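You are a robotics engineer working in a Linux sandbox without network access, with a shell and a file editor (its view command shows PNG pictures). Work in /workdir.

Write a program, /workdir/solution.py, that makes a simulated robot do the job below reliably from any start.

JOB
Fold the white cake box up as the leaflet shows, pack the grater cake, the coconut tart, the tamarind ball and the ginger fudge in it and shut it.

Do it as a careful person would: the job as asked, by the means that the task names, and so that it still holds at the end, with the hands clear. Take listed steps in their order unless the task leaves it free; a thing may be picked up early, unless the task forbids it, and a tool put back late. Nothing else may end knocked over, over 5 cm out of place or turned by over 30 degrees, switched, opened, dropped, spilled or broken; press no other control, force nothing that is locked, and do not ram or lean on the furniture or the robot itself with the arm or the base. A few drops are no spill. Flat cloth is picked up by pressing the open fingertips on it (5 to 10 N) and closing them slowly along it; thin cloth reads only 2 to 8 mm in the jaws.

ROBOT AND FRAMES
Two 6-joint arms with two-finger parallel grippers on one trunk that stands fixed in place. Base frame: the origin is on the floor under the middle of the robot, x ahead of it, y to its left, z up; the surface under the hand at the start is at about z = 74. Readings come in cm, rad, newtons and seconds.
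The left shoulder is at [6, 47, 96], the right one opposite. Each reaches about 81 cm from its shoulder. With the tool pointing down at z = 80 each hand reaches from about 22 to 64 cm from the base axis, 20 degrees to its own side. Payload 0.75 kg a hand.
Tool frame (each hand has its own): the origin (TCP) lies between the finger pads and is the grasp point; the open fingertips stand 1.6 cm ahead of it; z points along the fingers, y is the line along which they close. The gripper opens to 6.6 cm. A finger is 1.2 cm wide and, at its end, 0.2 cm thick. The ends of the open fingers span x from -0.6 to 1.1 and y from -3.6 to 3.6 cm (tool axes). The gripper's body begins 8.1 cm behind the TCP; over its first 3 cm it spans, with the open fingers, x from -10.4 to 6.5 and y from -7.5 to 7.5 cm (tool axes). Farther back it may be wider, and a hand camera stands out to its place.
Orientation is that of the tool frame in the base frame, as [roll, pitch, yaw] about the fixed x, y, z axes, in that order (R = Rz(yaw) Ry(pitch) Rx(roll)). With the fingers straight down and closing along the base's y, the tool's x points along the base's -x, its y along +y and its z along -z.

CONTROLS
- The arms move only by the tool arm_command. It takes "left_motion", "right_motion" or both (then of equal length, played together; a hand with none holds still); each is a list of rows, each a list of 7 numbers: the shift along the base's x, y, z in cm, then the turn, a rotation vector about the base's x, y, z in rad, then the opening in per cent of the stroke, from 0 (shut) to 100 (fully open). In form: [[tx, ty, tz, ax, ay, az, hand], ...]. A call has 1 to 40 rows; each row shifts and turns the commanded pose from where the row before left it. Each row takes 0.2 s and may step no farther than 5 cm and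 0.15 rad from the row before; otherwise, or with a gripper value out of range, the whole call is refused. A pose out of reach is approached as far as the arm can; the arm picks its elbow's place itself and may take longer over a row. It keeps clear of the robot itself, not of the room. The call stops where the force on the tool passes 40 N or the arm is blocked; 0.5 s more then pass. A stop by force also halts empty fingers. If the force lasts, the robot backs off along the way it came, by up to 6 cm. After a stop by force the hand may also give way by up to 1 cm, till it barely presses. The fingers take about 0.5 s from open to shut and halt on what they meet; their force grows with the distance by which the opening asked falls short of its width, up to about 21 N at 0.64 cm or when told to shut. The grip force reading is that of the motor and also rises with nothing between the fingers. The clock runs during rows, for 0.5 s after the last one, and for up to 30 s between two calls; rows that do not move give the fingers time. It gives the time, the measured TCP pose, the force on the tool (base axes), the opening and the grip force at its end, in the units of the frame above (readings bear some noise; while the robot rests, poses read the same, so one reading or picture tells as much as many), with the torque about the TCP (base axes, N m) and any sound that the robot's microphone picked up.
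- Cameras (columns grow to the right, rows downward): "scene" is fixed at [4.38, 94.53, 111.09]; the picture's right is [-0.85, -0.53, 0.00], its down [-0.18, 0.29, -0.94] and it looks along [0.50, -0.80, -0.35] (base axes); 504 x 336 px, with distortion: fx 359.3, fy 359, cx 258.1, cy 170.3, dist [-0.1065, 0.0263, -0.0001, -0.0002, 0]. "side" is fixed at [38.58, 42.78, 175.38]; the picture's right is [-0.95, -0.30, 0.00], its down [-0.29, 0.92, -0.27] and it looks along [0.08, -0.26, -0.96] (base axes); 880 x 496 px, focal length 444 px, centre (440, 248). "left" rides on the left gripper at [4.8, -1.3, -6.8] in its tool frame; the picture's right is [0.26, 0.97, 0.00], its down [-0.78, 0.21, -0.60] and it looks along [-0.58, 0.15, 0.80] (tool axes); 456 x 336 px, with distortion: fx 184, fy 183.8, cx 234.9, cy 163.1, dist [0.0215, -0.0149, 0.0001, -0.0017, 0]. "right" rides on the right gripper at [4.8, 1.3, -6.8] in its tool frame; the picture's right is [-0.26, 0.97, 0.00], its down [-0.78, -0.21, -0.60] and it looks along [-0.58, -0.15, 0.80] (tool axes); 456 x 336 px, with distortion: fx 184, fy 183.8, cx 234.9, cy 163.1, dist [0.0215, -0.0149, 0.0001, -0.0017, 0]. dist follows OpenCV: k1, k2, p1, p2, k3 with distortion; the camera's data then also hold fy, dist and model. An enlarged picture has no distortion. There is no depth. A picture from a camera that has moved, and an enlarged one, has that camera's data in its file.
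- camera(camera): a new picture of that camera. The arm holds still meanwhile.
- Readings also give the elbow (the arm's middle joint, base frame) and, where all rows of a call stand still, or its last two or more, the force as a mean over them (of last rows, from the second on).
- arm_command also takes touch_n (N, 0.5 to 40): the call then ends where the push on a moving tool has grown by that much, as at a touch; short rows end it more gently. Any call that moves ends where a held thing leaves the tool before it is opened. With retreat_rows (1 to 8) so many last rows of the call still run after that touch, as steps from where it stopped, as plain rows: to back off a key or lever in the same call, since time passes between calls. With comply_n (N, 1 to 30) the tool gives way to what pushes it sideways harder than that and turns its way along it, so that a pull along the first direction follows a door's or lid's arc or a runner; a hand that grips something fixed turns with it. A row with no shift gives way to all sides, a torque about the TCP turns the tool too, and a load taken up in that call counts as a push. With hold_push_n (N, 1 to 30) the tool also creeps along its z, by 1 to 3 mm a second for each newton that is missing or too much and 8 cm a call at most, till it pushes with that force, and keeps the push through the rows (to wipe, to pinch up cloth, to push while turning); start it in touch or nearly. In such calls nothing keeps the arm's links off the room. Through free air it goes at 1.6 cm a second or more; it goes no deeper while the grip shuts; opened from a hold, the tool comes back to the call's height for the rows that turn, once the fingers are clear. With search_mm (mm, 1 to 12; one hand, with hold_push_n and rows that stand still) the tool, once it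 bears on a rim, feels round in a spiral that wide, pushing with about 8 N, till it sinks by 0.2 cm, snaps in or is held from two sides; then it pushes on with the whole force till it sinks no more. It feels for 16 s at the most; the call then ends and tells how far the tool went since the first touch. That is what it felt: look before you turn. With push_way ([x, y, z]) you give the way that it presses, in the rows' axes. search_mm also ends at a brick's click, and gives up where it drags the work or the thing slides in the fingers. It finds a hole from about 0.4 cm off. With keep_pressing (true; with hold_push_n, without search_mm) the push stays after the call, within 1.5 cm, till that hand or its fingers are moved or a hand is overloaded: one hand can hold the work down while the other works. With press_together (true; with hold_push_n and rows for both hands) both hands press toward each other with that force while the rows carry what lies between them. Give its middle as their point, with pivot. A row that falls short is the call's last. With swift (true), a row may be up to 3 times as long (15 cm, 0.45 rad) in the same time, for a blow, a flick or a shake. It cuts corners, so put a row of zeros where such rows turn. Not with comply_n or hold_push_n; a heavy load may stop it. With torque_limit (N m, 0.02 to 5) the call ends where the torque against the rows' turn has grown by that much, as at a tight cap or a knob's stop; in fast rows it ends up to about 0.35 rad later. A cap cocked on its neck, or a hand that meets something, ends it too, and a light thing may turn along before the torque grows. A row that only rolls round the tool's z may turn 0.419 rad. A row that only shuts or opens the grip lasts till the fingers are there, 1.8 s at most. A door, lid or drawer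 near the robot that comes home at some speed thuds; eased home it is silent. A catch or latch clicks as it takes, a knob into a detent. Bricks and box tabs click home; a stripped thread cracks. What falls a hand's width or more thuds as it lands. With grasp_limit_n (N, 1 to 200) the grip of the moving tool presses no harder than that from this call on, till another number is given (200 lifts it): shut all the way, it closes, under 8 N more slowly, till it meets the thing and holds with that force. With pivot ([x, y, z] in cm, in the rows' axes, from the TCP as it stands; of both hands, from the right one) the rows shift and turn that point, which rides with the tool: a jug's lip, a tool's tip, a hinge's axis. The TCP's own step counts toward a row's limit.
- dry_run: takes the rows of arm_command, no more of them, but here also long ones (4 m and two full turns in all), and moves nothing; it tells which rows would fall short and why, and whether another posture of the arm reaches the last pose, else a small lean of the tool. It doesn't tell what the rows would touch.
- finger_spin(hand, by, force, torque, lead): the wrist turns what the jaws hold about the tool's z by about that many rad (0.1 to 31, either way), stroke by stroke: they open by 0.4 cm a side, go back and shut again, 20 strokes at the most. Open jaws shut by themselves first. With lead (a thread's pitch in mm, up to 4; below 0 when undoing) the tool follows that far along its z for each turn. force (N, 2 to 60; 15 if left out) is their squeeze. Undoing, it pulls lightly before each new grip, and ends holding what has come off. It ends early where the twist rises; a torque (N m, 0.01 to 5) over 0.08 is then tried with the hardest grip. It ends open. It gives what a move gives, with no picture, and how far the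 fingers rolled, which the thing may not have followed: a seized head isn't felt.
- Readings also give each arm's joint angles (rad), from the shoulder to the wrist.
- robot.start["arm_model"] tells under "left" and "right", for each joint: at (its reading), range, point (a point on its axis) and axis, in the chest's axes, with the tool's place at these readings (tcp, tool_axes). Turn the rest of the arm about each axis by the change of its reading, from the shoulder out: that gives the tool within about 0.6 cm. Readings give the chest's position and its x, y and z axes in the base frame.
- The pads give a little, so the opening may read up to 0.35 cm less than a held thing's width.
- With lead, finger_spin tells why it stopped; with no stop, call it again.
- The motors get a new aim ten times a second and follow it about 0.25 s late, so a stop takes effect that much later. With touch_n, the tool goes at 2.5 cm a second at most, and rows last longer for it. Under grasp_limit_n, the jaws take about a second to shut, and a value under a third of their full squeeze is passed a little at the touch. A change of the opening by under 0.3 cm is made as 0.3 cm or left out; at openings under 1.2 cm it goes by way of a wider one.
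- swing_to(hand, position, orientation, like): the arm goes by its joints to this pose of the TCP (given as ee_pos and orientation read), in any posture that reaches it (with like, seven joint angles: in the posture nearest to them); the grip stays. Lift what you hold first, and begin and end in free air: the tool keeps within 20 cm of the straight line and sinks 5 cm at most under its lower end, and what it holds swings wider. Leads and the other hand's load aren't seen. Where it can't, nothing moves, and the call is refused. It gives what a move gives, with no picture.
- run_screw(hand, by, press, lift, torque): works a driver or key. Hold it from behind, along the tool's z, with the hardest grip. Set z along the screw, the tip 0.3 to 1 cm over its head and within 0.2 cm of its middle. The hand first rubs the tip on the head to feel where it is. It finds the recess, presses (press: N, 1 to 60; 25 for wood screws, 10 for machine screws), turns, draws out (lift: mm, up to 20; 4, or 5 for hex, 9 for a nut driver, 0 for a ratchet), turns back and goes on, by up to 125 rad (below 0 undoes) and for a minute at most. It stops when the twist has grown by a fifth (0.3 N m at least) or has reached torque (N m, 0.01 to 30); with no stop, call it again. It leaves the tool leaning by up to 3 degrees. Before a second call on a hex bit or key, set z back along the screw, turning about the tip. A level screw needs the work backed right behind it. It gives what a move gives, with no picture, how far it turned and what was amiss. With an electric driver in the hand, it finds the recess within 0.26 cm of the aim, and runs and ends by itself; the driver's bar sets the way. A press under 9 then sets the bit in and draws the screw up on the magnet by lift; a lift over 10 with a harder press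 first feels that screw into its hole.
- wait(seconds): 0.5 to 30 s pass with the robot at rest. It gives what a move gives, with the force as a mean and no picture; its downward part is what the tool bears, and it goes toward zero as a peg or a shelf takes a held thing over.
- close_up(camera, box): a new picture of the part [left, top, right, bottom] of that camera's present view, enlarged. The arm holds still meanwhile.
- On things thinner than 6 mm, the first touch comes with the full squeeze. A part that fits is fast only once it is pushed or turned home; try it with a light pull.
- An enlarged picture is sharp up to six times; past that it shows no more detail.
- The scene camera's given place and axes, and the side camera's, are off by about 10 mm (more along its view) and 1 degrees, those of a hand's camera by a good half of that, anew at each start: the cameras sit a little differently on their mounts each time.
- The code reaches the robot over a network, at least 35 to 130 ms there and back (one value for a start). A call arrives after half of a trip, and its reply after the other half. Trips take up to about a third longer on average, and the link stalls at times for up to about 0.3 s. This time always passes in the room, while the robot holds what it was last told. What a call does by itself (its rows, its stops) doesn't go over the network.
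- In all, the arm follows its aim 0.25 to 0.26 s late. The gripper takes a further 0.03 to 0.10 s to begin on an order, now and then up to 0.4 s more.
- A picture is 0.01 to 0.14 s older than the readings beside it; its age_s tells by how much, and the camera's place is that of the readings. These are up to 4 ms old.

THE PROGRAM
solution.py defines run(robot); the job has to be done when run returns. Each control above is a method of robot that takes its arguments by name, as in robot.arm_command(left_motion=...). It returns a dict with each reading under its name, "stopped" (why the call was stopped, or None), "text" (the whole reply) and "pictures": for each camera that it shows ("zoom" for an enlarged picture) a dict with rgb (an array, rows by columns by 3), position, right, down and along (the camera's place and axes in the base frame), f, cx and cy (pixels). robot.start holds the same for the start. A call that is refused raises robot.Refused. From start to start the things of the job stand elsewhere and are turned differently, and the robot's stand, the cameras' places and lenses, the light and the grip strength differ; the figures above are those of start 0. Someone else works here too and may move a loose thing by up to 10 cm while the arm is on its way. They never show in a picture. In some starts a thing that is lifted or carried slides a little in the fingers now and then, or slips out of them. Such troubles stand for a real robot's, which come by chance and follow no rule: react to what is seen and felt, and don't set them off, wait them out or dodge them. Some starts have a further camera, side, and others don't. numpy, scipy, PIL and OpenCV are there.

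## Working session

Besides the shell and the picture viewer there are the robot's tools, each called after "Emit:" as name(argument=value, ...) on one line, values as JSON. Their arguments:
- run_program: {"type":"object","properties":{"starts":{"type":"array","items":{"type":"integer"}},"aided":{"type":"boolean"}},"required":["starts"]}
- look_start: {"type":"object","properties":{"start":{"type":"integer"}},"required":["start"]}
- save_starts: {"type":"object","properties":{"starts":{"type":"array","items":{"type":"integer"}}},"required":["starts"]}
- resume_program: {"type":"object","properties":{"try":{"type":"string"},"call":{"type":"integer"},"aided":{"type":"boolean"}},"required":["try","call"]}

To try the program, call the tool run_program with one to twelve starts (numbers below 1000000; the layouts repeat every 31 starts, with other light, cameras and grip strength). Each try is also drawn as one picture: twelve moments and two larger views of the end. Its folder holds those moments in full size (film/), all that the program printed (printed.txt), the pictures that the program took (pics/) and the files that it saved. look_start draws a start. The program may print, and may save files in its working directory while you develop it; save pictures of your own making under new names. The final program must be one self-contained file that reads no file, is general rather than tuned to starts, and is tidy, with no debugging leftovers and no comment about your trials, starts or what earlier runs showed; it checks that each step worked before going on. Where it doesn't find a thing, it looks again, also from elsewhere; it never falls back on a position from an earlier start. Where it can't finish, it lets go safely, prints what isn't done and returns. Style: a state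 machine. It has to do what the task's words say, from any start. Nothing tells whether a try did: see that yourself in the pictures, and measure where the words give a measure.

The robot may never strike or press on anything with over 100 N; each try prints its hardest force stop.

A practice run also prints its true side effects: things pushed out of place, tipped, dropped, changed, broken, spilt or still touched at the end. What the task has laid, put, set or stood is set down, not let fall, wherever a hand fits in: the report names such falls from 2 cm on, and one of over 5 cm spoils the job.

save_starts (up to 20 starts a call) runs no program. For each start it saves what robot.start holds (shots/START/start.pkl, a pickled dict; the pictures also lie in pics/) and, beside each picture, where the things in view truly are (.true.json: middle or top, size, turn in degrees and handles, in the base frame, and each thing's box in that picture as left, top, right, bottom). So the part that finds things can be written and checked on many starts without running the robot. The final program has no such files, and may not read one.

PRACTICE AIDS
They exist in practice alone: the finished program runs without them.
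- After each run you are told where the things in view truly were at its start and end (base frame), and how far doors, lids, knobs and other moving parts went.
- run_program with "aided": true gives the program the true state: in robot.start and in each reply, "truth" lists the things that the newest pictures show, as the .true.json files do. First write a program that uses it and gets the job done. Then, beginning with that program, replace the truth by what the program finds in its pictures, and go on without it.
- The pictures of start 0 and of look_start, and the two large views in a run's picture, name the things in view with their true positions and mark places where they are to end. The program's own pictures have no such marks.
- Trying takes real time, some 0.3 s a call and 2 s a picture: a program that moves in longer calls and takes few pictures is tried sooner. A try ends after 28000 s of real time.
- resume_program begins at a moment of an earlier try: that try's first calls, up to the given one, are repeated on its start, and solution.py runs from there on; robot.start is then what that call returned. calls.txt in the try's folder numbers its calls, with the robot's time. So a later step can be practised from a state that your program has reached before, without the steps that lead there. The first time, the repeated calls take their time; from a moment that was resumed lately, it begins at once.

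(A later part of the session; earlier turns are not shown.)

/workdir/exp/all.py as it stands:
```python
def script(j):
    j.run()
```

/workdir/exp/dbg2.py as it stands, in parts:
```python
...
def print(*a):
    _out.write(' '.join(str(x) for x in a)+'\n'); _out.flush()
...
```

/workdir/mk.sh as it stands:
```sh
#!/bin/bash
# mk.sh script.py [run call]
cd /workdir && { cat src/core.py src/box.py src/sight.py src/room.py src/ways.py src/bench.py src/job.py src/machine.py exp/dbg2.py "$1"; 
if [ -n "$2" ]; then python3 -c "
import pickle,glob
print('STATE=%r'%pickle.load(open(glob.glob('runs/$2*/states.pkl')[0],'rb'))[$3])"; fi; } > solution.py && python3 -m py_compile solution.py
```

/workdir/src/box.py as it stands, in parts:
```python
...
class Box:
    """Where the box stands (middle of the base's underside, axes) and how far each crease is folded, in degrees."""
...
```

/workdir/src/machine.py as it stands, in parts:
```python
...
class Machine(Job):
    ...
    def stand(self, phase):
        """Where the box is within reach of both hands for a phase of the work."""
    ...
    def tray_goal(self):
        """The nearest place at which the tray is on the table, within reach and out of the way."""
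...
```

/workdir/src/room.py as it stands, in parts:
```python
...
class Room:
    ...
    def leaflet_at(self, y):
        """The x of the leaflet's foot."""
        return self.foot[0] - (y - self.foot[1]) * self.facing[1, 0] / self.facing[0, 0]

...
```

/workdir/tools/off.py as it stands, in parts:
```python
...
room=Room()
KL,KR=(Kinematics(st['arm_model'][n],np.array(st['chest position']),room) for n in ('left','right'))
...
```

```bash
cd /workdir && sed -n 1,250p src/job.py
```

```text
# ---------------------------------------------------------------- the job

SIDES = ('right side', 'left side')
BACK_EARS, FRONT_EARS = ('left back ear', 'right back ear'), ('right front ear', 'left front ear')
WINGS = ('right lid wing', 'left lid wing')


class Job(Bench):
    """The states of the job. Each one ends with a look, so that what follows rests on what has really come about."""

    def __init__(self, robot):
        super().__init__(robot)
        self.done, self.tries, self.tops = set(), Counter(), dict.fromkeys(SIDES, 156.)
        self.tray, self.home, self.sweets, self.grasp = None, None, {}, None

    # ------------------------------------------------------------ getting ready

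    def find_blank(self):
        views, self.first = self.first, None
        if not views:
            self.withdraw(self.right)
            for y in (18, 36):
                self.left.fly((np.array([40., y + 8 * np.random.rand(), 104]), yawed(np.random.uniform(-30, 30)) @ HANGING, STROKE), 28)
                views = (views or []) + [self.photo('left')]
            views += [self.photo(view.name) for view in self.fixed]
        if self.tracker.find_blank(views) and self.tracker.share > .72:
            self.room.find_leaflet(views)
            self.room.find_table(views)
            if self.room.foot is not None:
                self.done.add('found')

    def calibrate(self, hand, spots):
        """Learn the errors of an arm's joints from pictures of the blank in unlike postures."""
        used = [hand.q]
        for x, y, distance in spots:
            def worth(pose, q):
                return min(np.linalg.norm((q - other) * [1, 1, 1, 1, 1, .4]) for other in used) - .25 * np.abs(q - hand.q).max()
            if self.watch(hand, self.box.at(x, y), distance, worth):
                used.append(hand.q)
                self.tracker.expect(slide=.05, turn=.1, bend=0)
                view = self.photo(hand.name)
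                if not self.tracker.update([view]):
                    self.look(hand)

    def learn_left(self):
        self.withdraw(self.right)
        self.look()
        self.calibrate(self.left, ((0, 6, 24), (0, -8, 17), (0, 22, 17), (0, 2, 15), (0, 12, 20), (0, -4, 22)))
        self.done.add('left learnt')

    def learn_right(self):
        self.withdraw(self.left)
        self.calibrate(self.right, ((0, -12, 26), (0, -12, 17), (0, -8, 21), (0, -15, 15), (0, -10, 18)))
        self.withdraw(self.right)
        self.done.add('right learnt')

    def place_blank(self, goal):
        """Draw the flat blank, by one end at a time, to where both hands reach it."""
        front, back = (goal.at(0, y) - self.box.at(0, y) for y in (-16.5, 31.8))
        y, other = (-16.5, 31.8) if np.linalg.norm(front) / .8 > abs(back @ goal.axes[:, 0]) / 2 else (31.8, -16.5)

        def way(box, *variant):
            return slide_way(box.at(0, y, CARD), goal.at(0, y, CARD), *variant)
        poses, _ = self.approach(self.left, way, self.presses(self.left, self.box.at(0, y)))
        self.slide(self.left, poses, 5)
        self.expect(self.box.drawn(y, goal.at(0, y)), slide=1.5, turn=4)
        self.look()

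    def lift_lid(self):
        """Bend the lid up a little, so that pressing on it will raise the front of the blank."""
        left, length = self.left, DEPTH['lid'] + DEPTH['lid flap']
        self.withdraw(left)
        self.hold_down(self.right, 'inner wall', 0, -16.5, 13)
        poses, _ = self.approach(left, lid_way, swayed((0, -10, 10), .01))
        cut = Section(*self.box.crease('lid'))
        left.reach(poses[1])
        left.press(3, 6)
        left.push([(left.p + cut.axes @ [2.3, 0, 0], None, None, 12)], 1.5)
        angles = (0, 4, 9, 16, 25, 35, 47, 58)
        for a, b in zip(angles, angles[1:]):
            step = cut.place(polar(b, length)) - cut.place(polar(a, length))
            left.push([(left.p + step, None, None, 5)], 4, cut.point - cut.place(polar((a + b) / 2)))
        left.move([(left.p + cut.axes @ [-6, 0, -4], None, None, 5), (left.p + cut.axes @ [-10, 0, -3], None, None)])
        self.expect(slide=.6, turn=2, folds={'lid': (14, 10), 'lid flap': (2, 5)})
        self.withdraw(self.right)
        self.look()

    def take_front(self):
        """Press the lid down so that the front rises, and take its edge with the right hand."""
        left, right = self.left, self.right
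        self.hold_down(left, 'lid', 0, 25, 5)
        self.lifted, rise = True, self.box.folds['lid']
        tipped = self.box.folded({'lid': 0}).tipped('lid', rise * .35)
        self.expect(tipped, slide=.5, folds={'lid': (rise * .55, 4), 'back wall': (-2, 3)})
        self.look()
        poses, _ = self.approach(right, front_way, swayed())
        right.reach(poses[1], .3)
        right.reach(poses[2], .3)
        right.move(poses[3:4])
        self.busy = {right}
        left.shift(10 * UP)
        self.expect(self.box.level(), slide=.6, turn=2, folds={'lid': (10, 5), 'front wall': (5, 5), 'wall top': (11, 8), 'inner wall': (18, 10)})
        if right.width < .1:
            raise Setback('the front edge was missed')
        self.look()
        self.grasp = self.box.axes.T @ (right.tip - self.box.origin)

    holding_front = property(lambda self: self.right in self.busy and .08 < self.right.width < 1.2 and self.grasp is not None)

    def front_at(self, box, rows, lean=0.):
        """The right hand's pose that holds the front edge of a box."""
        R = spin(box.axes[:, 0] * np.radians(lean)) @ self.right.R
        return box.at(*self.grasp) - TIP * R[:, 2], R, None, rows

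    def ramp(self):
        """Raise the front of the blank till the edges of the sides stand clear of the table."""
        flat = self.box.level().folded({'lid': 0, 'back wall': 0})
        ramp = flat.tipped('lid', 17)
        self.right.move([self.front_at(ramp, 9)])
        self.lifted = True
        self.expect(ramp, slide=1, turn=2, folds={'lid': (16, 5), 'back wall': (0, 4), 'wall top': (6, 5), 'inner wall': (21, 5)}, bend=3)
        self.look()

    def turn_up(self, name, alongs, top):
        """Catch a panel's raised edge between the left fingers, roll it up and press it over so far that it springs back upright."""
        left, right = self.left, self.right

        def flat(box):
            return box.level().folded({'lid': 0, 'back wall': 0})

        def way(box, *variant):
            return catch_way(box, flat(box), name, top, *variant)
        variants = {(along, sway, end, flip): .02 * k + abs(sway) * .002 + abs(sway - end) * .003 + abs(end) * .001
                    for k, along in enumerate(alongs) for sway, flip in swayed() for end in {sway, 0}}
        poses, _ = self.approach(left, way, variants)
        left.move(poses[1:2])
        left.reach(poses[2])
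        left.move(poses[3:4])
        if left.width < .1:
            raise Setback('the %s was missed' % name)
        down = flat(self.box)
        self.move({left: [(*poses[4][:3], 10)], **({right: [self.front_at(down, 10)]} if self.lifted else {})})
        self.lifted = False
        left.push(poses[5:8], 4)
        left.move(poses[8:10])
        if poses[11:]:
            left.press(8, 5)
            left.push(poses[10:12], 8)
            left.push(poses[11:13], 9)
            left.push(poses[13:14] + [stay(6)], 11, keep_pressing=True)
        left.move(poses[14:] or poses[10:])
        ears = {ear: (-12, 5) for ear in PANELS if PANELS[ear][0] == name}
        held = {'wall top': (12, 5), 'inner wall': (32, 5), **ears} if name in SIDES else {}
        self.expect(down, slide=.7, turn=2, bend=2, folds={name: (.6 * top - 3, 28), 'lid': (8, 6), 'back wall': (0, 3), **held})
        self.look()

    def raise_side(self, name):
        if self.box.folds[name] < 35:
            self.ramp()
        self.turn_up(name, (-2, -.5), self.tops[name])
        if self.box.folds[name] > 70:
            self.tops[name] = min(self.tops[name] + (92 - self.box.folds[name]) / .6, 170)

    def turn_ear(self, name):
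        left = self.left

        def way(box, *variant):
            return ear_way(box, name, 163, *variant)
        variants = {(sway, end, flip): (abs(sway) + abs(sway - end) + abs(end)) * .002
                    for sway, end, flip in product((0, 15, -15), (0, 15, -15), (False, True))}
        poses, _ = self.approach(left, way, variants)
        left.reach(poses[1], .25)
        left.move(poses[2:13] + [stay(8)])
        left.move(poses[13:])
        left.shift(-.7 * UP, rows=3)
        left.let_go(3, 8)
        self.expect(slide=.5, turn=2, bend=2, folds={name: (80, 28)})
        self.look()

    def soften_back(self):
        """Bend the back crease once, since a fresh one is stiffer than the lid's and would not rise before it."""
        left, right = self.left, self.right
        self.hold_down(left, 'back wall', 0, 12.4, 10, {(self.box.yaw - 90 + turn, lean, flip): abs(turn) * .003 + abs(lean - 20) * .003
                                                        for turn in (0, -20, 20) for lean in (12, 20, 28) for flip in (False, True)})
        flat = self.box
        arc = [self.front_at(flat.tipped('back wall', angle), 2, angle / 6) for angle in np.linspace(0, 48, 8)]
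        arc = [pose for pose in arc if right.kin.margin(right.kin.posture(*pose[:2]), *pose[:2]) > 0]
        right.move(arc[1:] + [stay(5)])
        right.move(arc[-2::-1])
        left.shift(10 * UP)
        self.busy.discard(left)
        self.done.add('back softened')
        self.expect(slide=.7, turn=2, bend=3, folds={'back wall': (8, 7), 'lid': (8, 6)})
        self.look()

    def release_front(self):
        self.right.let_go(4, 5)
        self.grasp = None
        self.withdraw(self.right)
        self.expect(slide=.5, turn=2, folds={'wall top': (6, 6), 'inner wall': (12, 10)})
        self.look()

    # ------------------------------------------------------------ the front

    def carry(self, goal):
        """Slide the box to a new stand by its left side."""
        left = self.left
        self.withdraw(self.right)

        def way(box, *variant):
            return carry_way(box, goal, *variant)
        variants = {(along, sway, flip): abs(along - 3) * .01 + abs(sway) * .003 for along in (3, 0) for sway, flip in swayed(SWAYS[:5])}
        poses, _ = self.approach(left, way, variants)
        left.reach(poses[1], .3)
        left.move(poses[2:])
        left.reach(poses[3], .3)
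        left.let_go(3.5, 8)
        self.expect(self.box.stood(*goal.origin[:2], goal.yaw), slide=1, turn=4, bend=2)
        self.look()

    def stand_off(self):
        """Bring the left hand over the lid, where it leaves the front to the right hand."""
        self.busy.discard(self.left)
        self.left.fly((self.box.at(0, 14, self.headroom + 7), self.left.R, STROKE), self.headroom)

    def turn_front_ear(self, name):
        """Turn an ear in while the right hand keeps the front wall flat under it."""
        side, yaw = np.sign(PANELS[name][3][1][0]), self.box.yaw
        self.stand_off()
        variants = {(yaw + 88 - 12 * side + turn, lean, flip): abs(turn) * .003 + abs(lean - 38) * .01 + .05 * flip
                    for turn in (0, -15, 15) for lean in (32, 38, 44) for flip in (False, True)}
        self.hold_down(self.right, 'front wall', -5.7 if side > 0 else 6.7, -12.8, 8, variants)
        self.turn_ear(name)
        self.stand_off()
        self.busy.discard(self.right)
        self.right.shift(8 * UP)

    def lift_front(self):
        """Scoop up the flat front with the right hand while the left one holds the base."""
        right = self.right
        self.withdraw(right)
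        self.hold_down(self.left, 'base', 0, 4.5, 12, self.presses(self.left, self.box.at(0, 4.5), leans=(10, 20, 28)))
        poses, _ = self.approach(right, scoop_way, swayed())
        right.reach(poses[1], .3)
        right.press(3, 6)
        right.push([(right.p + self.box.axes @ [0, 2.4, 0], None, None, 10)], 1.5)
        right.move(poses[2:-2] + [stay(8)])
        right.move(poses[-2:])
```

```bash
cd /workdir && sed -n 251,480p src/job.py; cat exp/dbg2.py | head -120
```

```text
        self.busy.clear()
        self.left.shift(12 * UP)
        self.withdraw(right)
        self.expect(slide=.5, turn=2, folds={'front wall': (45, 15), 'wall top': (8, 10), 'inner wall': (10, 12)})
        self.look()

    def roll_front(self):
        """Raise the front wall, roll its top and the inner wall over the ears and click the tabs home."""
        left = self.left
        self.withdraw(self.right)
        poses, variant = self.approach(left, roll_way, swayed(SWAYS[:5]))
        left.reach(poses[1], .3)
        left.move(poses[2:5])
        left.push(poses[5:], 4)
        self.busy, cut = {left}, Section(*self.box.crease('front wall'), *variant)
        left.move(hand_over_way(cut, cut.where(left, MIDDLE)))
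        self.expect(self.box.stood(*self.box.at(0, 1.9)[:2], self.box.yaw), slide=1, turn=3,
                    folds={'front wall': (78, 8), 'wall top': (62, 10), 'inner wall': (35, 15)})
        self.look()
        cut = Section(*self.box.crease('front wall'), *variant)
        poses = tuck_way(cut, cut.where(left, INNER)[0])
        for part in (poses[:4], poses[4:5], poses[5:7], poses[7:]):
            left.move(part)
        self.clicks = 0
        for _ in range(3):
            left.move(rock_way(cut, (0, 11)))
            left.push(rock_way(cut, (0, -14)), 6)
            if self.clicks >= 2:
                break
        left.move([(None, None, 3.5, 3), (left.p + 8 * UP, None, None, 3)])
        self.busy.clear()
        self.expect(slide=.7, turn=2, folds={'front wall': (88, 15), 'wall top': (80, 4), 'inner wall': (99, 4)})
        self.look()

    def seat_front(self):
        """Press on the rolled wall's top, so that its tabs sit fully in their slots."""
        self.hold_down(self.left, 'wall top', 0, -13.95, 15, {(self.box.yaw - 90, 0, flip): 0 for flip in (False, True)})
        self.lift_off(self.left)
        self.settled = {name: (89.7, .3) for name in FRONT + FRONT_EARS + SIDES}
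        self.done.add('front seated')

    # ------------------------------------------------------------ the lid

    def hold_box(self):
        if self.right not in self.busy:
            self.stand_off()
            self.hold_down(self.right, 'base', 0, -2, 11)

    def raise_wing(self, name):
        self.hold_box()
        self.turn_up(name, (24, 22), 174)

    def raise_flap(self, name):
        """Fold the flap up, but not for good: its spring against the front wall is what will hold the lid shut."""
        self.hold_box()
        self.turn_up(name, (0, -3, 3), 122)

    def stand_wall(self):
        """Raise the back wall by the lid with the left hand; gives the variant of its way."""
        left = self.left

        def way(box, *variant):
            return wall_way(box, *variant) + lower_way(box, *variant)
        poses, variant = self.approach(left, way, swayed((0, -8, 8, -15, 15, -25, 25), .005))
        left.move(poses[1:2])
        left.reach(poses[2], .3)
        left.move(poses[3:10])
        self.busy.add(left)
        self.expect(slide=.6, turn=2, folds={'back wall': (87, 8), 'lid': (38, 12)})
        self.look()
        return variant

    def raise_back(self):
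        self.hold_box()
        poses = wall_way(self.box, *self.stand_wall())
        if self.box.folds['back wall'] > 78:
            self.done.add('back raised')
        self.left.move(poses[-2:4:-1] + [above(poses[0], 3)])
        self.busy.clear()
        self.lift_off(self.right)
        self.expect(slide=.6, turn=2, folds={'back wall': (14, 10), 'lid': (14, 10)})
        self.look()

    def shut(self):
        """Bring the lid down with the left hand while the right one stops the box and tucks the flap in."""
        left, right = self.left, self.right
        variants = {(turn, lean, flip): abs(turn) * .03 + abs(lean - 48) * .01 + .1 * flip
                    for turn in (0, -8, 8) for lean in (48, 42, 54) for flip in (False, True)}
        self.withdraw(left)
        tucks, stop = self.approach(right, stop_way, variants)
        right.move(tucks[1:2])
        right.reach(tucks[2], .3)
        variant = self.stand_wall()
        left.move(lower_way(self.box, *variant)[:4])
        self.expect(slide=.6, turn=2, folds={'back wall': (88, 4), 'lid': (66, 8)})
        self.look()
        if self.box.folds['back wall'] < 78 or not 138 < self.closure < 163:
            raise Setback('the lid did not come down as it should')
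        lowers, tucks = lower_way(self.box, *variant), stop_way(self.box, *stop)
        right.move(tucks[3:5])
        right.move(tucks[5:9])
        self.move({left: lowers[4:], right: [(*tucks[9][:3], 8)]})
        right.move(tucks[10:])
        left.press(12, 12)
        left.shift(self.box.axes @ [0, 8, 10])
        self.busy.clear()
        self.withdraw(right)
        self.expect(slide=.6, turn=2, folds={'back wall': (88, 4), 'lid': (94, 8), 'lid flap': (85, 2)})
        self.look()

    closure = property(lambda self: self.box.folds['back wall'] + self.box.folds['lid'])

    # ------------------------------------------------------------ tray and sweets

    def glance(self):
        """Note the sweets that the right hand's camera shows well; gives those and the picture."""
        view = self.photo('right')
        found = {name: sweet for name, (overlap, *sweet) in find_sweets(view, self.room, TABLE + .35).items() if overlap > .6}
        self.sweets.update(found)
        return found, view

    def look_over(self, spot, distance, jitter=0):
        right = self.right
        self.withdraw(self.left)
        spot = spot + np.r_[np.random.uniform(-jitter, jitter, 2), 0]
        self.watch(right, spot, distance, lambda pose, q: -pose[1][2, 2] - .1 * np.abs(q - right.q).max())
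        return self.glance()

    def spot_tray(self, sweets, view):
        views = [view] + [self.photo(view.name) for view in self.fixed]
        near, yaw, turn = (*self.tray, 36) if self.tray else (np.median([place for place, _ in sweets.values()], axis=0), 0, 90)
        *tray, fit = find_tray(views, near, yaw, 12, turn)
        if fit < .25:
            raise Setback('the tray was not found')
        self.tray = tray

    def survey(self):
        sweets, view = self.look_over(self.tray[0] if self.tray else np.array([50, -7, TABLE]), 27, 3)
        if not self.tray and len(sweets) < 3:
            raise Setback('the sweets were not found')
        self.spot_tray(sweets, view)

    def move_tray(self, goal):
        """Slide the tray by a fingertip set in its middle."""
        right = self.right

        def way(_, *variant):
            return slide_way(self.tray[0] + TRAY_FLOOR * UP, goal + TRAY_FLOOR * UP, *variant)
        self.withdraw(self.left)
        poses, _ = self.approach(right, way, self.presses(right, self.tray[0]), lambda: self.spot_tray(*self.glance()))
        self.home = self.home or self.tray
        self.slide(right, poses, 8)
        self.tray, self.sweets = (goal, self.tray[1]), {}
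        self.survey()
        self.withdraw(right)

    def seek(self, name):
        """Look for a sweet on the tray, in the box, between the two and round about."""
        for share, jitter in ((0, 2), (1, 2), (.5, 3), (0, 12), (1, 12), (.5, 18)):
            if name in self.look_over(self.tray[0] + share * (self.box.origin - self.tray[0]), 27, jitter)[0]:
                return

    def crowding(self, name, pose):
        """By how much the open fingers round a sweet lack room beside the others and the box's walls."""
        p, R, opening = pose
        tips = p + np.outer([-.5, .5], R[:, 1] * opening)
        walls = np.abs(np.abs((tips - self.box.origin) @ self.box.axes)[:, :2].max(1) - 8.3)
        others = [np.linalg.norm((tips - place)[:, :2], axis=1) - 2.4 for other, (place, _) in self.sweets.items() if other != name]
        return max(0, 1.2 - np.min([walls] + others))

    def pack(self, name):
        right = self.right

        def way(box, *variant):
            return pack_way(box, name, *self.sweets[name], *variant)

        def look():
            if name not in self.glance()[0]:
                del self.sweets[name]
                raise Setback('the %s is not where it was' % name)
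        self.withdraw(self.left)
        variants = {(heading, turn, lean, flip): lean * .004 + abs(turn) * .004 + abs(heading - 50) * .0005
                    + .2 * self.crowding(name, way(self.box, heading, turn, lean, flip)[2])
                    for heading in range(-70, 171, 30) for turn in (0, -12) for lean in (0, 10, 16, 21, 26) for flip in (False, True)}
        poses, variant = self.approach(right, way, variants, look)
        right.reach(poses[1], .25)
        right.move([(*poses[2], 4)])
        right.grip(0, 6, grasp_limit_n=3)
        try:
            self.bring(name, lambda box: way(box, *variant))
        except Setback:
            del self.sweets[name]
            if right.width > 1.2:
                right.move([above((right.p, None, 0), max(0, poses[3][0][2] - right.p[2])), poses[3], (*poses[2][:2], 0)], laden=True)
            raise

    def bring(self, name, way):
        """Take the sweet in the right hand to its spot in the box, and set it down."""
        right = self.right

        def carry(poses):
            right.move(poses, laden=True)
            if right.width < 1.2:
                raise Setback('the %s is not in the hand' % name)
        carry(way(self.box)[3:5])
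        self.look()
        poses = way(self.box)
        carry(poses[4:6])
        carry([(*poses[6], 4)])
        right.grip(right.width + .9, 5)
        right.shift(9 * UP)
        self.sweets[name] = self.box.at(*SPOTS[name], CARD), 0
        self.done.add(name)

    def check_packing(self):
        """See that each sweet lies in the box, clear of where the lid's wings and flap will go."""
        seen = {}
        for jitter in (0, 4, 4):
            if len(seen) < len(SPOTS):
                seen.update(self.look_over(self.box.origin, 23, jitter)[0])
        self.look()
        self.sweets = seen
        for name in SPOTS:
            if name in seen:
                x, y, _ = ((SWEETS[name][0] @ yawed(seen[name][1]).T + seen[name][0] - self.box.origin) @ self.box.axes).T
            if name not in seen or np.abs(x).max() > 6.9 or y.min() < -6.9 or y.max() > 8.3:
                self.done.discard(name)
        if self.done >= set(SPOTS):
            self.done.add('packed')

import pickle,time,base64,zlib,traceback
np.set_printoptions(precision=2,suppress=True,linewidth=200)
_out=open('out.txt','w')
def print(*a):
    _out.write(' '.join(str(x) for x in a)+'\n'); _out.flush()
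short=lambda k:k.replace('left ','L').replace('right ','R').replace('front','f').replace('back','b').replace(' ','').replace('lidwing','wing').replace('lidflap','flap').replace('innerwall','inner').replace('walltop','top')
class DJob(Machine):
    def __init__(s,robot):
        s.T={}; s.n=0; s.shown={}; s.fresh=set(); s.looks=[]; s.saved={}; s.tag=''
        if 'STATE' in globals():
            st=pickle.loads(zlib.decompress(base64.b64decode(STATE))); now=dict(robot.start); robot.start.update(st['start']); robot.start['pictures']={}
            Job.__init__(s,robot); s.now=now; s.restore(st)
        else:
            s.start0={k:robot.start[k] for k in ('arm_model','chest position')}
            s.pics0={k:{**v,'rgb':np.full_like(v['rgb'],128)} for k,v in robot.start['pictures'].items() if k in ('scene','side')}
            Job.__init__(s,robot)
        s.note(robot.start)
    verbose=''
    KEEP=('done','tray','home','sweets','lifted','grasp','n','T','start0','pics0','tries','stands','packed','settled','tops')
    def mark(s):
        t=s.tracker; b=t.box
        st=dict(start=s.start0,own={k:getattr(s,k) for k in s.KEEP if hasattr(s,k)},box=b and (b.origin,b.axes,b.folds),errors=t.errors,P=t.P.astype('f4'),room=dict(vars(s.room)),busy=[h.name for h in s.busy],hands=[(h.opening,h.sense) for h in s.hands])
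        s.saved[s.n]=base64.b64encode(zlib.compress(pickle.dumps(st))).decode(); pickle.dump(s.saved,open('states.pkl','wb'))
    def restore(s,st):
        vars(s).update(st['own']); t=s.tracker; t.box=Box(*st['box']); t.errors=st['errors']; t.P=st['P'].astype(float)+1e-7*np.eye(t.SIZE); vars(s.room).update(st['room']); s.busy={getattr(s,n) for n in st['busy']}
        for h,(o,se) in zip(s.hands,st['hands']): h.opening,h.sense,h.kin.errors=o,se,t.errors[t.ARM[h.name]:][:6]
        s.fixed=[s.view(k,v) for k,v in s.pics0.items()]; s.first=None
    def note(s,r):
        for t in r.get('truth',[]):
            n=t['name'].replace('white cake box','box').replace('box ',''); s.T[n]=t; s.fresh.add(n)
    def call(s,control,**a):
        r=Job.call(s,control,**a); s.n+=1; s.note(r)
        if s.verbose and control=='arm_command':
            for h in s.hands:
                if h.name+'_motion' in a and h.name[0] in s.verbose: s.say('',h)
        for l in r['text'].split('\n'):
            if 'out of reach' in l: print('  !',s.n,l[:5],l[55:170]); break
            if 'heard' in l or 'click' in l or 'thud' in l: print('  !',s.n,l[:100])
        return r
    def view(s,name,picture):
        v=Job.view(s,name,picture); v.picture=picture; return v
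    def look(s,*hands):
        s.fresh=set(); t0=time.process_time(); s.expect(slide=0,turn=0,bend=0); t=s.tracker; before=dict(n=s.n,box=(t.box.origin,t.box.axes,t.box.folds),errors=t.errors.copy(),P=t.P.copy(),lifted=s.lifted)
        update=t.update
        def spy(views):
            before.update(P=t.P.copy(),views=[(v.name,{**v.picture,'rgb':cv2.imencode('.jpg',v.picture['rgb'],[1,97])[1]},v.joints,v.slack) for v in views],T={k:s.T[k] for k in s.fresh}); s.looks.append(before); return update(views)
        t.update=spy
        try: return Job.look(s,*hands)
        finally: t.update=update; s.report('%.1fs'%(time.process_time()-t0))
    def report(s,text=''):
        b=s.box; T=s.T.get('box'); o=[]
        for k in NAMES[1:]:
            e=b.folds[k]; tr=s.T[k].get('now') if k in s.fresh else None; key=e if tr is None else tr
            if abs(key-s.shown.get(k,0))>4 or (tr is not None and abs(e-tr)>7): o.append('%s=%.0f/%s'%(short(k),e,'?' if tr is None else round(tr))); s.shown[k]=key
        d='' if 'box' not in s.fresh else 'd%s %.0f'%((b.at(0,0,.15)-T['centre']).round(1),wrapped(b.yaw-T['yaw']))
        print('  ',s.n,'%.2f'%s.tracker.share,text,'(%.1f %.1f %.0f)'%(*b.origin[:2],b.yaw),d,*o)
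    def glance(s):
        f,v=Job.glance(s); print('      see',s.n,*['%s %s %d'%(k.split()[1],(p-s.T[k]['centre'])[:2].round(1) if k in s.T else p.round(1),wrapped(4*(y-s.T[k]['yaw']))/4 if k in s.T and len(SWEETS[k][0])==8 else 0) for k,(p,y) in f.items()]); return f,v
    def spot_tray(s,*a):
        Job.spot_tray(s,*a); t=s.T.get('cooling tray'); print('      tray',s.tray[0][:2].round(1),round(s.tray[1]),'true',t and (t['centre'][:2],t['yaw']))
    def approach(s,hand,way,variants,*a):
        poses,v=Job.approach(s,hand,way,variants,*a); m=hand.kin.follow(hand.q,poses)[1]
        print('     ',hand.name[0],np.round(np.array(v,float)).astype(int).tolist(),'m%.2f'%m); return poses,v
    def say(s,t,h=None):
        h=h or s.left; B=yawed(s.box.yaw); o=s.box.level().origin; f=lambda v:'('+' '.join('%.1f'%x for x in v)+')'; tips=[B.T@(h.tip+k*h.R[:,1]*h.width/2-o) for k in ((-1,1) if h.width>.8 else (0,))]
        print('     ',s.n,t,h.name[0],'w%.2f'%h.width,*map(f,tips),'F',*(B.T@h.force).round().astype(int))
    def peek(s,text='',*names):
        s.fresh=set(); b=s.box; v=s.fixed[-1]; s.tracker.aim(v); c=v.project(b.at(0,getattr(s,'peekY',-6),3)); r=getattr(s,'peekR',55); r=s.call('close_up',camera=v.name,box=[int(x) for x in (c[0]-r*1.3,c[1]-r,c[0]+r*1.3,c[1]+r)])
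        print('      peek',s.n,text,*['%s=%s'%(short(k),s.T[k].get('now') if k in s.fresh else '?') for k in names or FRONT+SIDES],'box',np.round(s.T['box']['centre'][:2],1),s.T['box']['yaw'])
    def do(s,state,*a):
        s.mark(); print(s.n,state,*[x for x in a if not isinstance(x,(Box,Hand))],'t%d'%s.now['time_s']); getattr(s,state)(*a)
    def step(s,state,*a):
        s.mark(); print(s.n,state.__name__,*[x for x in a if not isinstance(x,Box)],'t%d'%s.now['time_s'])
        if getattr(s,'until',None)==state.__name__: raise SystemError('until')
        return Machine.step(s,state,*a)
    def close(s):
        s.mark(); print('END',s.n); pickle.dump(s.looks,open('looks.pkl','wb'))
def run(robot):
    j=DJob(robot)
    try: script(j)
    except Exception as e: print('EXC',j.n,traceback.format_exc()[-500:])
    j.close()
```

```bash
cd /workdir && cat tools/off.py tools/k1.py tools/out.sh | head -60; sed -n 1,45p src/room.py
```

```text
import pickle,numpy as np
exec(''.join(open('/workdir/src/%s.py'%n).read() for n in ('core','box','sight','room','ways','bench','job','machine')))
np.set_printoptions(precision=2,suppress=True,linewidth=200)
st=pickle.load(open('/workdir/shots/0/start.pkl','rb'))
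room=Room()
KL,KR=(Kinematics(st['arm_model'][n],np.array(st['chest position']),room) for n in ('left','right'))
UPB={k:90 for k in PANELS if 'side' in k or 'ear' in k or k in FRONT}
exec(open('/workdir/tools/off.py').read())
def sc(box,name,alongs):
    flat=box.folded({'lid':0,'back wall':0})
    variants = {(along, sway, end, flip): .02 * k + abs(sway) * .002 + abs(sway - end) * .003 + abs(end) * .001 for k, along in enumerate(alongs) for sway, flip in swayed() for end in {sway, 0}}
    s,v=KL.best(lambda *v:catch_way(box,flat,name,174,*v),variants); return '%5.2f %3d %3d %d'%(s,v[1],v[2],v[3])
for yaw in (0,-12,-24):
  for y in (11,20):
    for x in (35,38,41,44):
        b=Box([x,y,74],yawed(yaw),{**UPB,'lid':12,'back wall':8})
        print(x,y,yaw,'|',sc(b,'right lid wing',(24,)),'|',sc(b,'left lid wing',(24,)),'|',sc(b,'lid flap',(0,)),flush=True)
#!/bin/bash
cat $(ls -d /workdir/runs/* | tail -${1:-1} | head -1)/out.txt


# ---------------------------------------------------------------- leaflet, table, tray and sweets

TRAY, TRAY_FLOOR = np.array([18., 19., 1.2]), .4


def find_sheet(views, origin, yaw, corners, radius, turn):
    """Place and turn of a pale four-sided thing, given its corners in its own axes; and how well it fits, 0 to 1."""
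    sides = np.roll(corners, -1, 0) - corners
    border = np.concatenate([corners + sides * k for k in np.linspace(.05, .95, 12)])
    inward = np.tile([unit(side) for side in np.roll(sides, -1, 0)], (12, 1))
    for step in (1.5, .3):
        points = np.r_[border + max(step, .5) * inward, border - max(step, .5) * inward] @ yawed(yaw).T + origin
        signs = np.repeat([1., -1.], len(border))
        score, shift, by = search(views, lambda view: (points, signs), origin, radius, turn, step)
        origin, yaw, radius, turn = origin + shift, yaw + by, 1.8, 5.4
    return origin, yaw, score / (sum(view.sample(view.known, view.project(points)[None]).sum() for view in views) + 20)


class Room:
    """What the arms must keep off: the table, the robot's stand and the leaflet on its easel."""
    LEAFLET = np.array([[0, -21, 0], [0, 21, 0], [15.1, 21, 26.2], [15.1, -21, 26.2]])

    def __init__(self):
        self.foot, self.facing, self.corner = None, None, np.zeros(2)

    def find_leaflet(self, views):
        foot, yaw, fit = find_sheet(views, np.array([68., 33., TABLE]), 0, self.LEAFLET, 21, 27)
        if fit > .3:
            self.foot, self.facing = foot, yawed(yaw)

    def find_table(self, views):
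        """Find the near edge and the right end of the table, where its green begins."""
        for axis, across, along in ((0, np.arange(10., 45), np.arange(-15., 50)), (1, np.arange(-48., -12), np.arange(36., 62))):
            cells = np.stack(np.meshgrid(across, along, TABLE), -1)[:, :, 0][..., [axis, 1 - axis, 2]]
            green = sum(view.sample(np.float32((view.colour[..., 1] - view.colour[..., 0] > .15) * view.known), view.project(cells))
                        for view in views).sum(0)
            self.corner[axis] = across[3 + np.correlate(green, [-1, -1, -1, 0, 1, 1, 1]).argmax()]

    def inside(self, points):
        """How far points lie inside the table's near edge and its right end."""
        return (np.asarray(points)[..., :2] - self.corner).min()

    def leaflet_at(self, y):
```

```bash
cd /workdir && ./mk.sh exp/all.py && echo ok
```

```text
ok
```

```bash
cd /workdir && cat > tools/k2.py <<'E'
exec(open('/workdir/tools/off.py').read())
import time
rooms=pickle.load(open('/workdir/view/rooms.pkl','rb'))
class M(Machine):
    box=None
    def __init__(s,r):
        room.foot,room.facing,room.corner=r['foot'],r['facing'],r['corner']; s.room=room
        s.box=Box([40,20,74],np.eye(3)); s.tray=(np.r_[np.array(r['tray'])[:2],74],r['tray_yaw']); s.home=None
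        s.right=type('H',(),{'kin':KR})
import sys
for k in sorted(rooms):
    m=M(rooms[k]); f=lambda b:'%.0f,%.0f,%.0f'%(*b.origin[:2],b.yaw)
    g=m.tray_goal()
    print(k,'e%d,%d L%d'%(*room.corner,room.leaflet_at(22)),*[f(m.stand(p)) for p in ('flat','front','right lid wing','left lid wing','packing','shutting')],'tray %.0f,%.0f,%.0f'%(*m.tray[0][:2],m.tray[1]),'' if g is None else '->%.0f,%.0f'%tuple(g[:2]))
E
python3 tools/k2.py
```

```text
0 e23,-32 L61 42,22,8 39,20,-12 38,10,-14 38,10,-18 35,8,-15 36,11,-12 tray 49,-11,18 ->50,-12
1 e30,-37 L74 42,22,8 39,20,-12 38,10,-14 38,10,-18 36,8,-15 36,17,-12 tray 45,-6,-36 ->50,-12
2 e21,-31 L60 42,22,8 39,20,-12 38,10,-14 38,10,-18 35,8,-15 36,12,-12 tray 49,-7,14 ->50,-12
3 e30,-22 L67 42,22,8 39,20,-12 38,10,-14 38,10,-18 36,8,-15 36,13,-12 tray 50,-5,40 ->50,-12
4 e28,-32 L69 42,22,8 39,20,-12 38,10,-14 38,10,-18 35,8,-15 36,11,-12 tray 56,-16,34 
5 e30,-32 L71 42,22,8 39,20,-12 38,10,-14 38,10,-18 36,8,-15 36,11,-12 tray 58,-14,50 ->56,-15
6 e27,-31 L73 42,22,8 39,20,-12 38,10,-14 38,10,-18 35,8,-15 36,13,-12 tray 48,-9,-23 ->52,-10
7 e34,-22 L68 44,22,8 43,20,-12 40,9,-8 40,9,-12 40,5,-15 40,16,-12 tray 50,-6,-13 ->56,-14
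8 e29,-26 L68 42,22,8 39,20,-12 38,10,-14 38,10,-18 35,8,-15 36,17,-12 tray 47,-2,23 ->48,-12
9 e28,-22 L67 42,22,8 39,20,-12 38,10,-14 38,10,-18 35,8,-15 36,17,-12 tray 46,-4,2 ->52,-14
10 e25,-34 L70 42,22,8 39,20,-12 38,10,-14 38,10,-18 35,8,-15 36,19,-12 tray 43,-5,43 ->48,-14
11 e30,-22 L73 42,22,8 39,20,-12 38,10,-14 38,10,-18 36,8,-15 36,17,-12 tray 48,-6,-19 ->52,-12
12 e30,-27 L70 42,22,8 39,20,-12 38,10,-14 38,10,-18 36,8,-15 36,12,-12 tray 47,-7,11 ->50,-14
13 e31,-27 L73 42,22,8 40,20,-12 38,10,-14 38,10,-18 37,7,-15 37,21,-12 tray 45,-2,39 ->52,-12
14 e30,-28 L72 42,22,8 39,20,-12 38,10,-14 38,10,-18 36,8,-15 36,11,-12 tray 48,-11,36 ->50,-12
15 e29,-32 L70 42,22,8 39,20,-12 38,10,-14 38,10,-18 35,8,-15 36,11,-12 tray 60,-12,-18 ->56,-15
16 e30,-27 L74 42,22,8 39,20,-12 38,10,-14 38,10,-18 36,8,-15 36,22,-12 tray 45,-2,-32 ->50,-12
17 e22,-31 L55 40,22,8 39,20,-12 38,10,-3 38,10,-18 35,8,-15 36,13,-12 tray 52,1,-29 ->52,-10
18 e34,-22 L74 44,22,8 43,20,-12 40,9,-8 40,9,-12 40,5,-15 40,18,-12 tray 49,-2,15 ->56,-14
19 e30,-26 L76 42,22,8 39,20,-12 38,10,-14 38,10,-18 36,8,-15 36,11,-12 tray 49,-6,-23 ->52,-10
20 e26,-31 L61 42,22,8 39,20,-12 38,10,-14 38,10,-18 35,8,-15 36,11,-12 tray 47,-11,40 ->48,-14
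21 e30,-32 L67 42,22,8 39,20,-12 38,10,-14 38,10,-18 36,8,-15 36,21,-12 tray 49,1,-20 ->52,-12
22 e32,-32 L74 42,22,8 41,20,-12 38,10,-13 38,10,-17 38,6,-15 38,10,-12 tray 54,-14,-17 
23 e24,-27 L66 42,22,8 39,20,-12 38,10,-14 38,10,-18 35,8,-15 36,19,-12 tray 41,-2,0 ->42,-15
24 e21,-32 L57 40,22,8 39,20,-12 38,10,-10 38,10,-18 35,8,-15 36,11,-12 tray 52,-5,41 ->52,-10
25 e24,-27 L68 42,22,8 39,20,-12 38,10,-14 38,10,-18 35,8,-15 36,13,-12 tray 45,-9,42 ->48,-14
26 e20,-31 L62 42,22,8 39,20,-12 38,10,-6 38,10,-18 35,8,-15 36,11,-12 tray 51,-11,9 ->50,-14
27 e30,-26 L65 42,22,8 39,20,-12 38,10,-14 38,10,-18 36,8,-15 36,15,-12 tray 47,-6,-4 ->46,-15
28 e30,-26 L68 42,22,8 39,20,-12 38,10,-14 38,10,-18 36,8,-15 36,18,-12 tray 47,-5,-21 ->52,-10
29 e28,-32 L73 42,22,8 39,20,-12 38,10,-14 38,10,-18 35,8,-15 36,11,-12 tray 49,-11,22 
30 e20,-32 L62 42,22,8 39,20,-12 38,10,-14 38,10,-18 35,8,-15 36,13,-12 tray 46,-10,-24 ->50,-14
```

Emit:
run_program(starts=[0], aided=true)

```text
start 0: the program ran to its end; ended at 954 s after 680 calls; force stops 0; side effects: none; picture: runs/166_start0/film.png
truly, at the start (base frame, cm): white cake box middle [41.0, 19.8, 74.1], turned 17.0 degrees; grater cake middle [45.0, -8.2, 75.5], turned -69.0 degrees; white cake box inside top [41.0, 19.9, 74.3], turned 17.0 degrees; coconut tart middle [47.3, -15.9, 75.4], turned -73.0 degrees; tamarind ball middle [53.0, -5.7, 75.7], turned -73.0 degrees; ginger fudge middle [55.4, -13.4, 75.4], turned 7.0 degrees; white cake box left side middle [30.9, 16.7, 74.1], turned to 0.0 degrees (shut 90.0, open 0.0); white cake box left front ear middle [34.1, 5.9, 74.1], turned to -0.0 degrees (shut 90.0, open 0.0); white cake box front wall middle [44.2, 9.1, 74.1], turned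 to -0.0 degrees (shut 90.0, open 0.0); white cake box wall top middle [45.0, 6.4, 74.1], turned to -0.0 degrees (shut 90.0, open 0.0); white cake box left back ear middle [27.7, 27.3, 74.1], turned to 0.0 degrees (shut 90.0, open 0.0); cooling tray middle [50.2, -10.8, 74.6], turned -73.0 degrees; white cake box inner wall middle [45.8, 3.8, 74.1], turned to 0.0 degrees (shut 90.0, open 0.0); white cake box back wall middle [37.9, 30.4, 74.1], turned to -0.0 degrees (shut 90.0, open 0.0); white cake box right side middle [51.2, 22.8, 74.1], turned to 0.0 degrees (shut 90.0, open 0.0); white cake box right front ear middle [54.4, 12.0, 74.1], turned to -0.0 degrees (shut 90.0, open 0.0)
truly, at the end (base frame, cm): white cake box middle [35.5, 8.5, 74.1], turned -14.0 degrees; grater cake middle [39.2, 9.9, 75.4], turned -14.0 degrees; white cake box inside top [35.6, 8.7, 74.3], turned -14.0 degrees; coconut tart middle [32.1, 6.3, 75.3], turned -47.0 degrees; tamarind ball middle [38.1, 5.2, 75.6], turned -48.0 degrees; ginger fudge middle [33.4, 12.4, 75.3], turned 76.0 degrees; white cake box lid flap middle [41.4, 31.4, 90.5], turned to 57.6 degrees (shut 90.0, open 0.0); white cake box left lid wing middle [32.5, 27.2, 84.3], turned to 93.3 degrees (shut 90.0, open 0.0); white cake box lid middle [40.1, 26.4, 82.7], turned to 11.4 degrees (shut 90.0, open 0.0); white cake box right lid wing middle [47.0, 23.4, 84.3], turned to 98.6 degrees (shut 90.0, open 0.0); white cake box wall top middle [33.4, 0.4, 79.1], turned to 86.0 degrees (shut 90.0, open 0.0); white cake box right front ear middle [38.5, -0.9, 76.6], turned to 89.6 degrees (shut 90.0, open 0.0); white cake box front wall middle [33.4, 0.1, 76.6], turned to 89.4 degrees (shut 90.0, open 0.0); cooling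 tray middle [50.2, -10.8, 74.6], turned -73.0 degrees; white cake box inner wall middle [33.5, 0.8, 76.7], turned to 93.2 degrees (shut 90.0, open 0.0); white cake box left back ear middle [32.4, 18.0, 76.6], turned to 87.5 degrees (shut 90.0, open 0.0)
truly, parts that move: white cake box left side turns from 90 (shut) to 0 (open) degrees: 0 at the start, 0 to 149 on the way, 89.5 at the end; white cake box left front ear turns from 90 (shut) to 0 (open) degrees: -0 at the start, -29.3 to 157.5 on the way, 89.6 at the end; white cake box front wall turns from 90 (shut) to 0 (open) degrees: -0 at the start, -3.8 to 90.6 on the way, 89.4 at the end; white cake box wall top turns from 90 (shut) to 0 (open) degrees: -0 at the start, -3.6 to 97.4 on the way, 86 at the end; white cake box left back ear turns from 90 (shut) to 0 (open) degrees: 0 at the start, -29.6 to 157.1 on the way, 87.5 at the end; white cake box inner wall turns from 90 (shut) to 0 (open) degrees: 0 at the start, -4.6 to 107.3 on the way, 93.2 at the end; white cake box back wall turns from 90 (shut) to 0 (open) degrees: -0 at the start, -2.7 to 89.1 on the way, 34.2 at the end; white cake box right side turns from 90 (shut) to 0 (open) degrees: 0 at the start, 0 to 148.6 on the way, 89.5 at the end
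```

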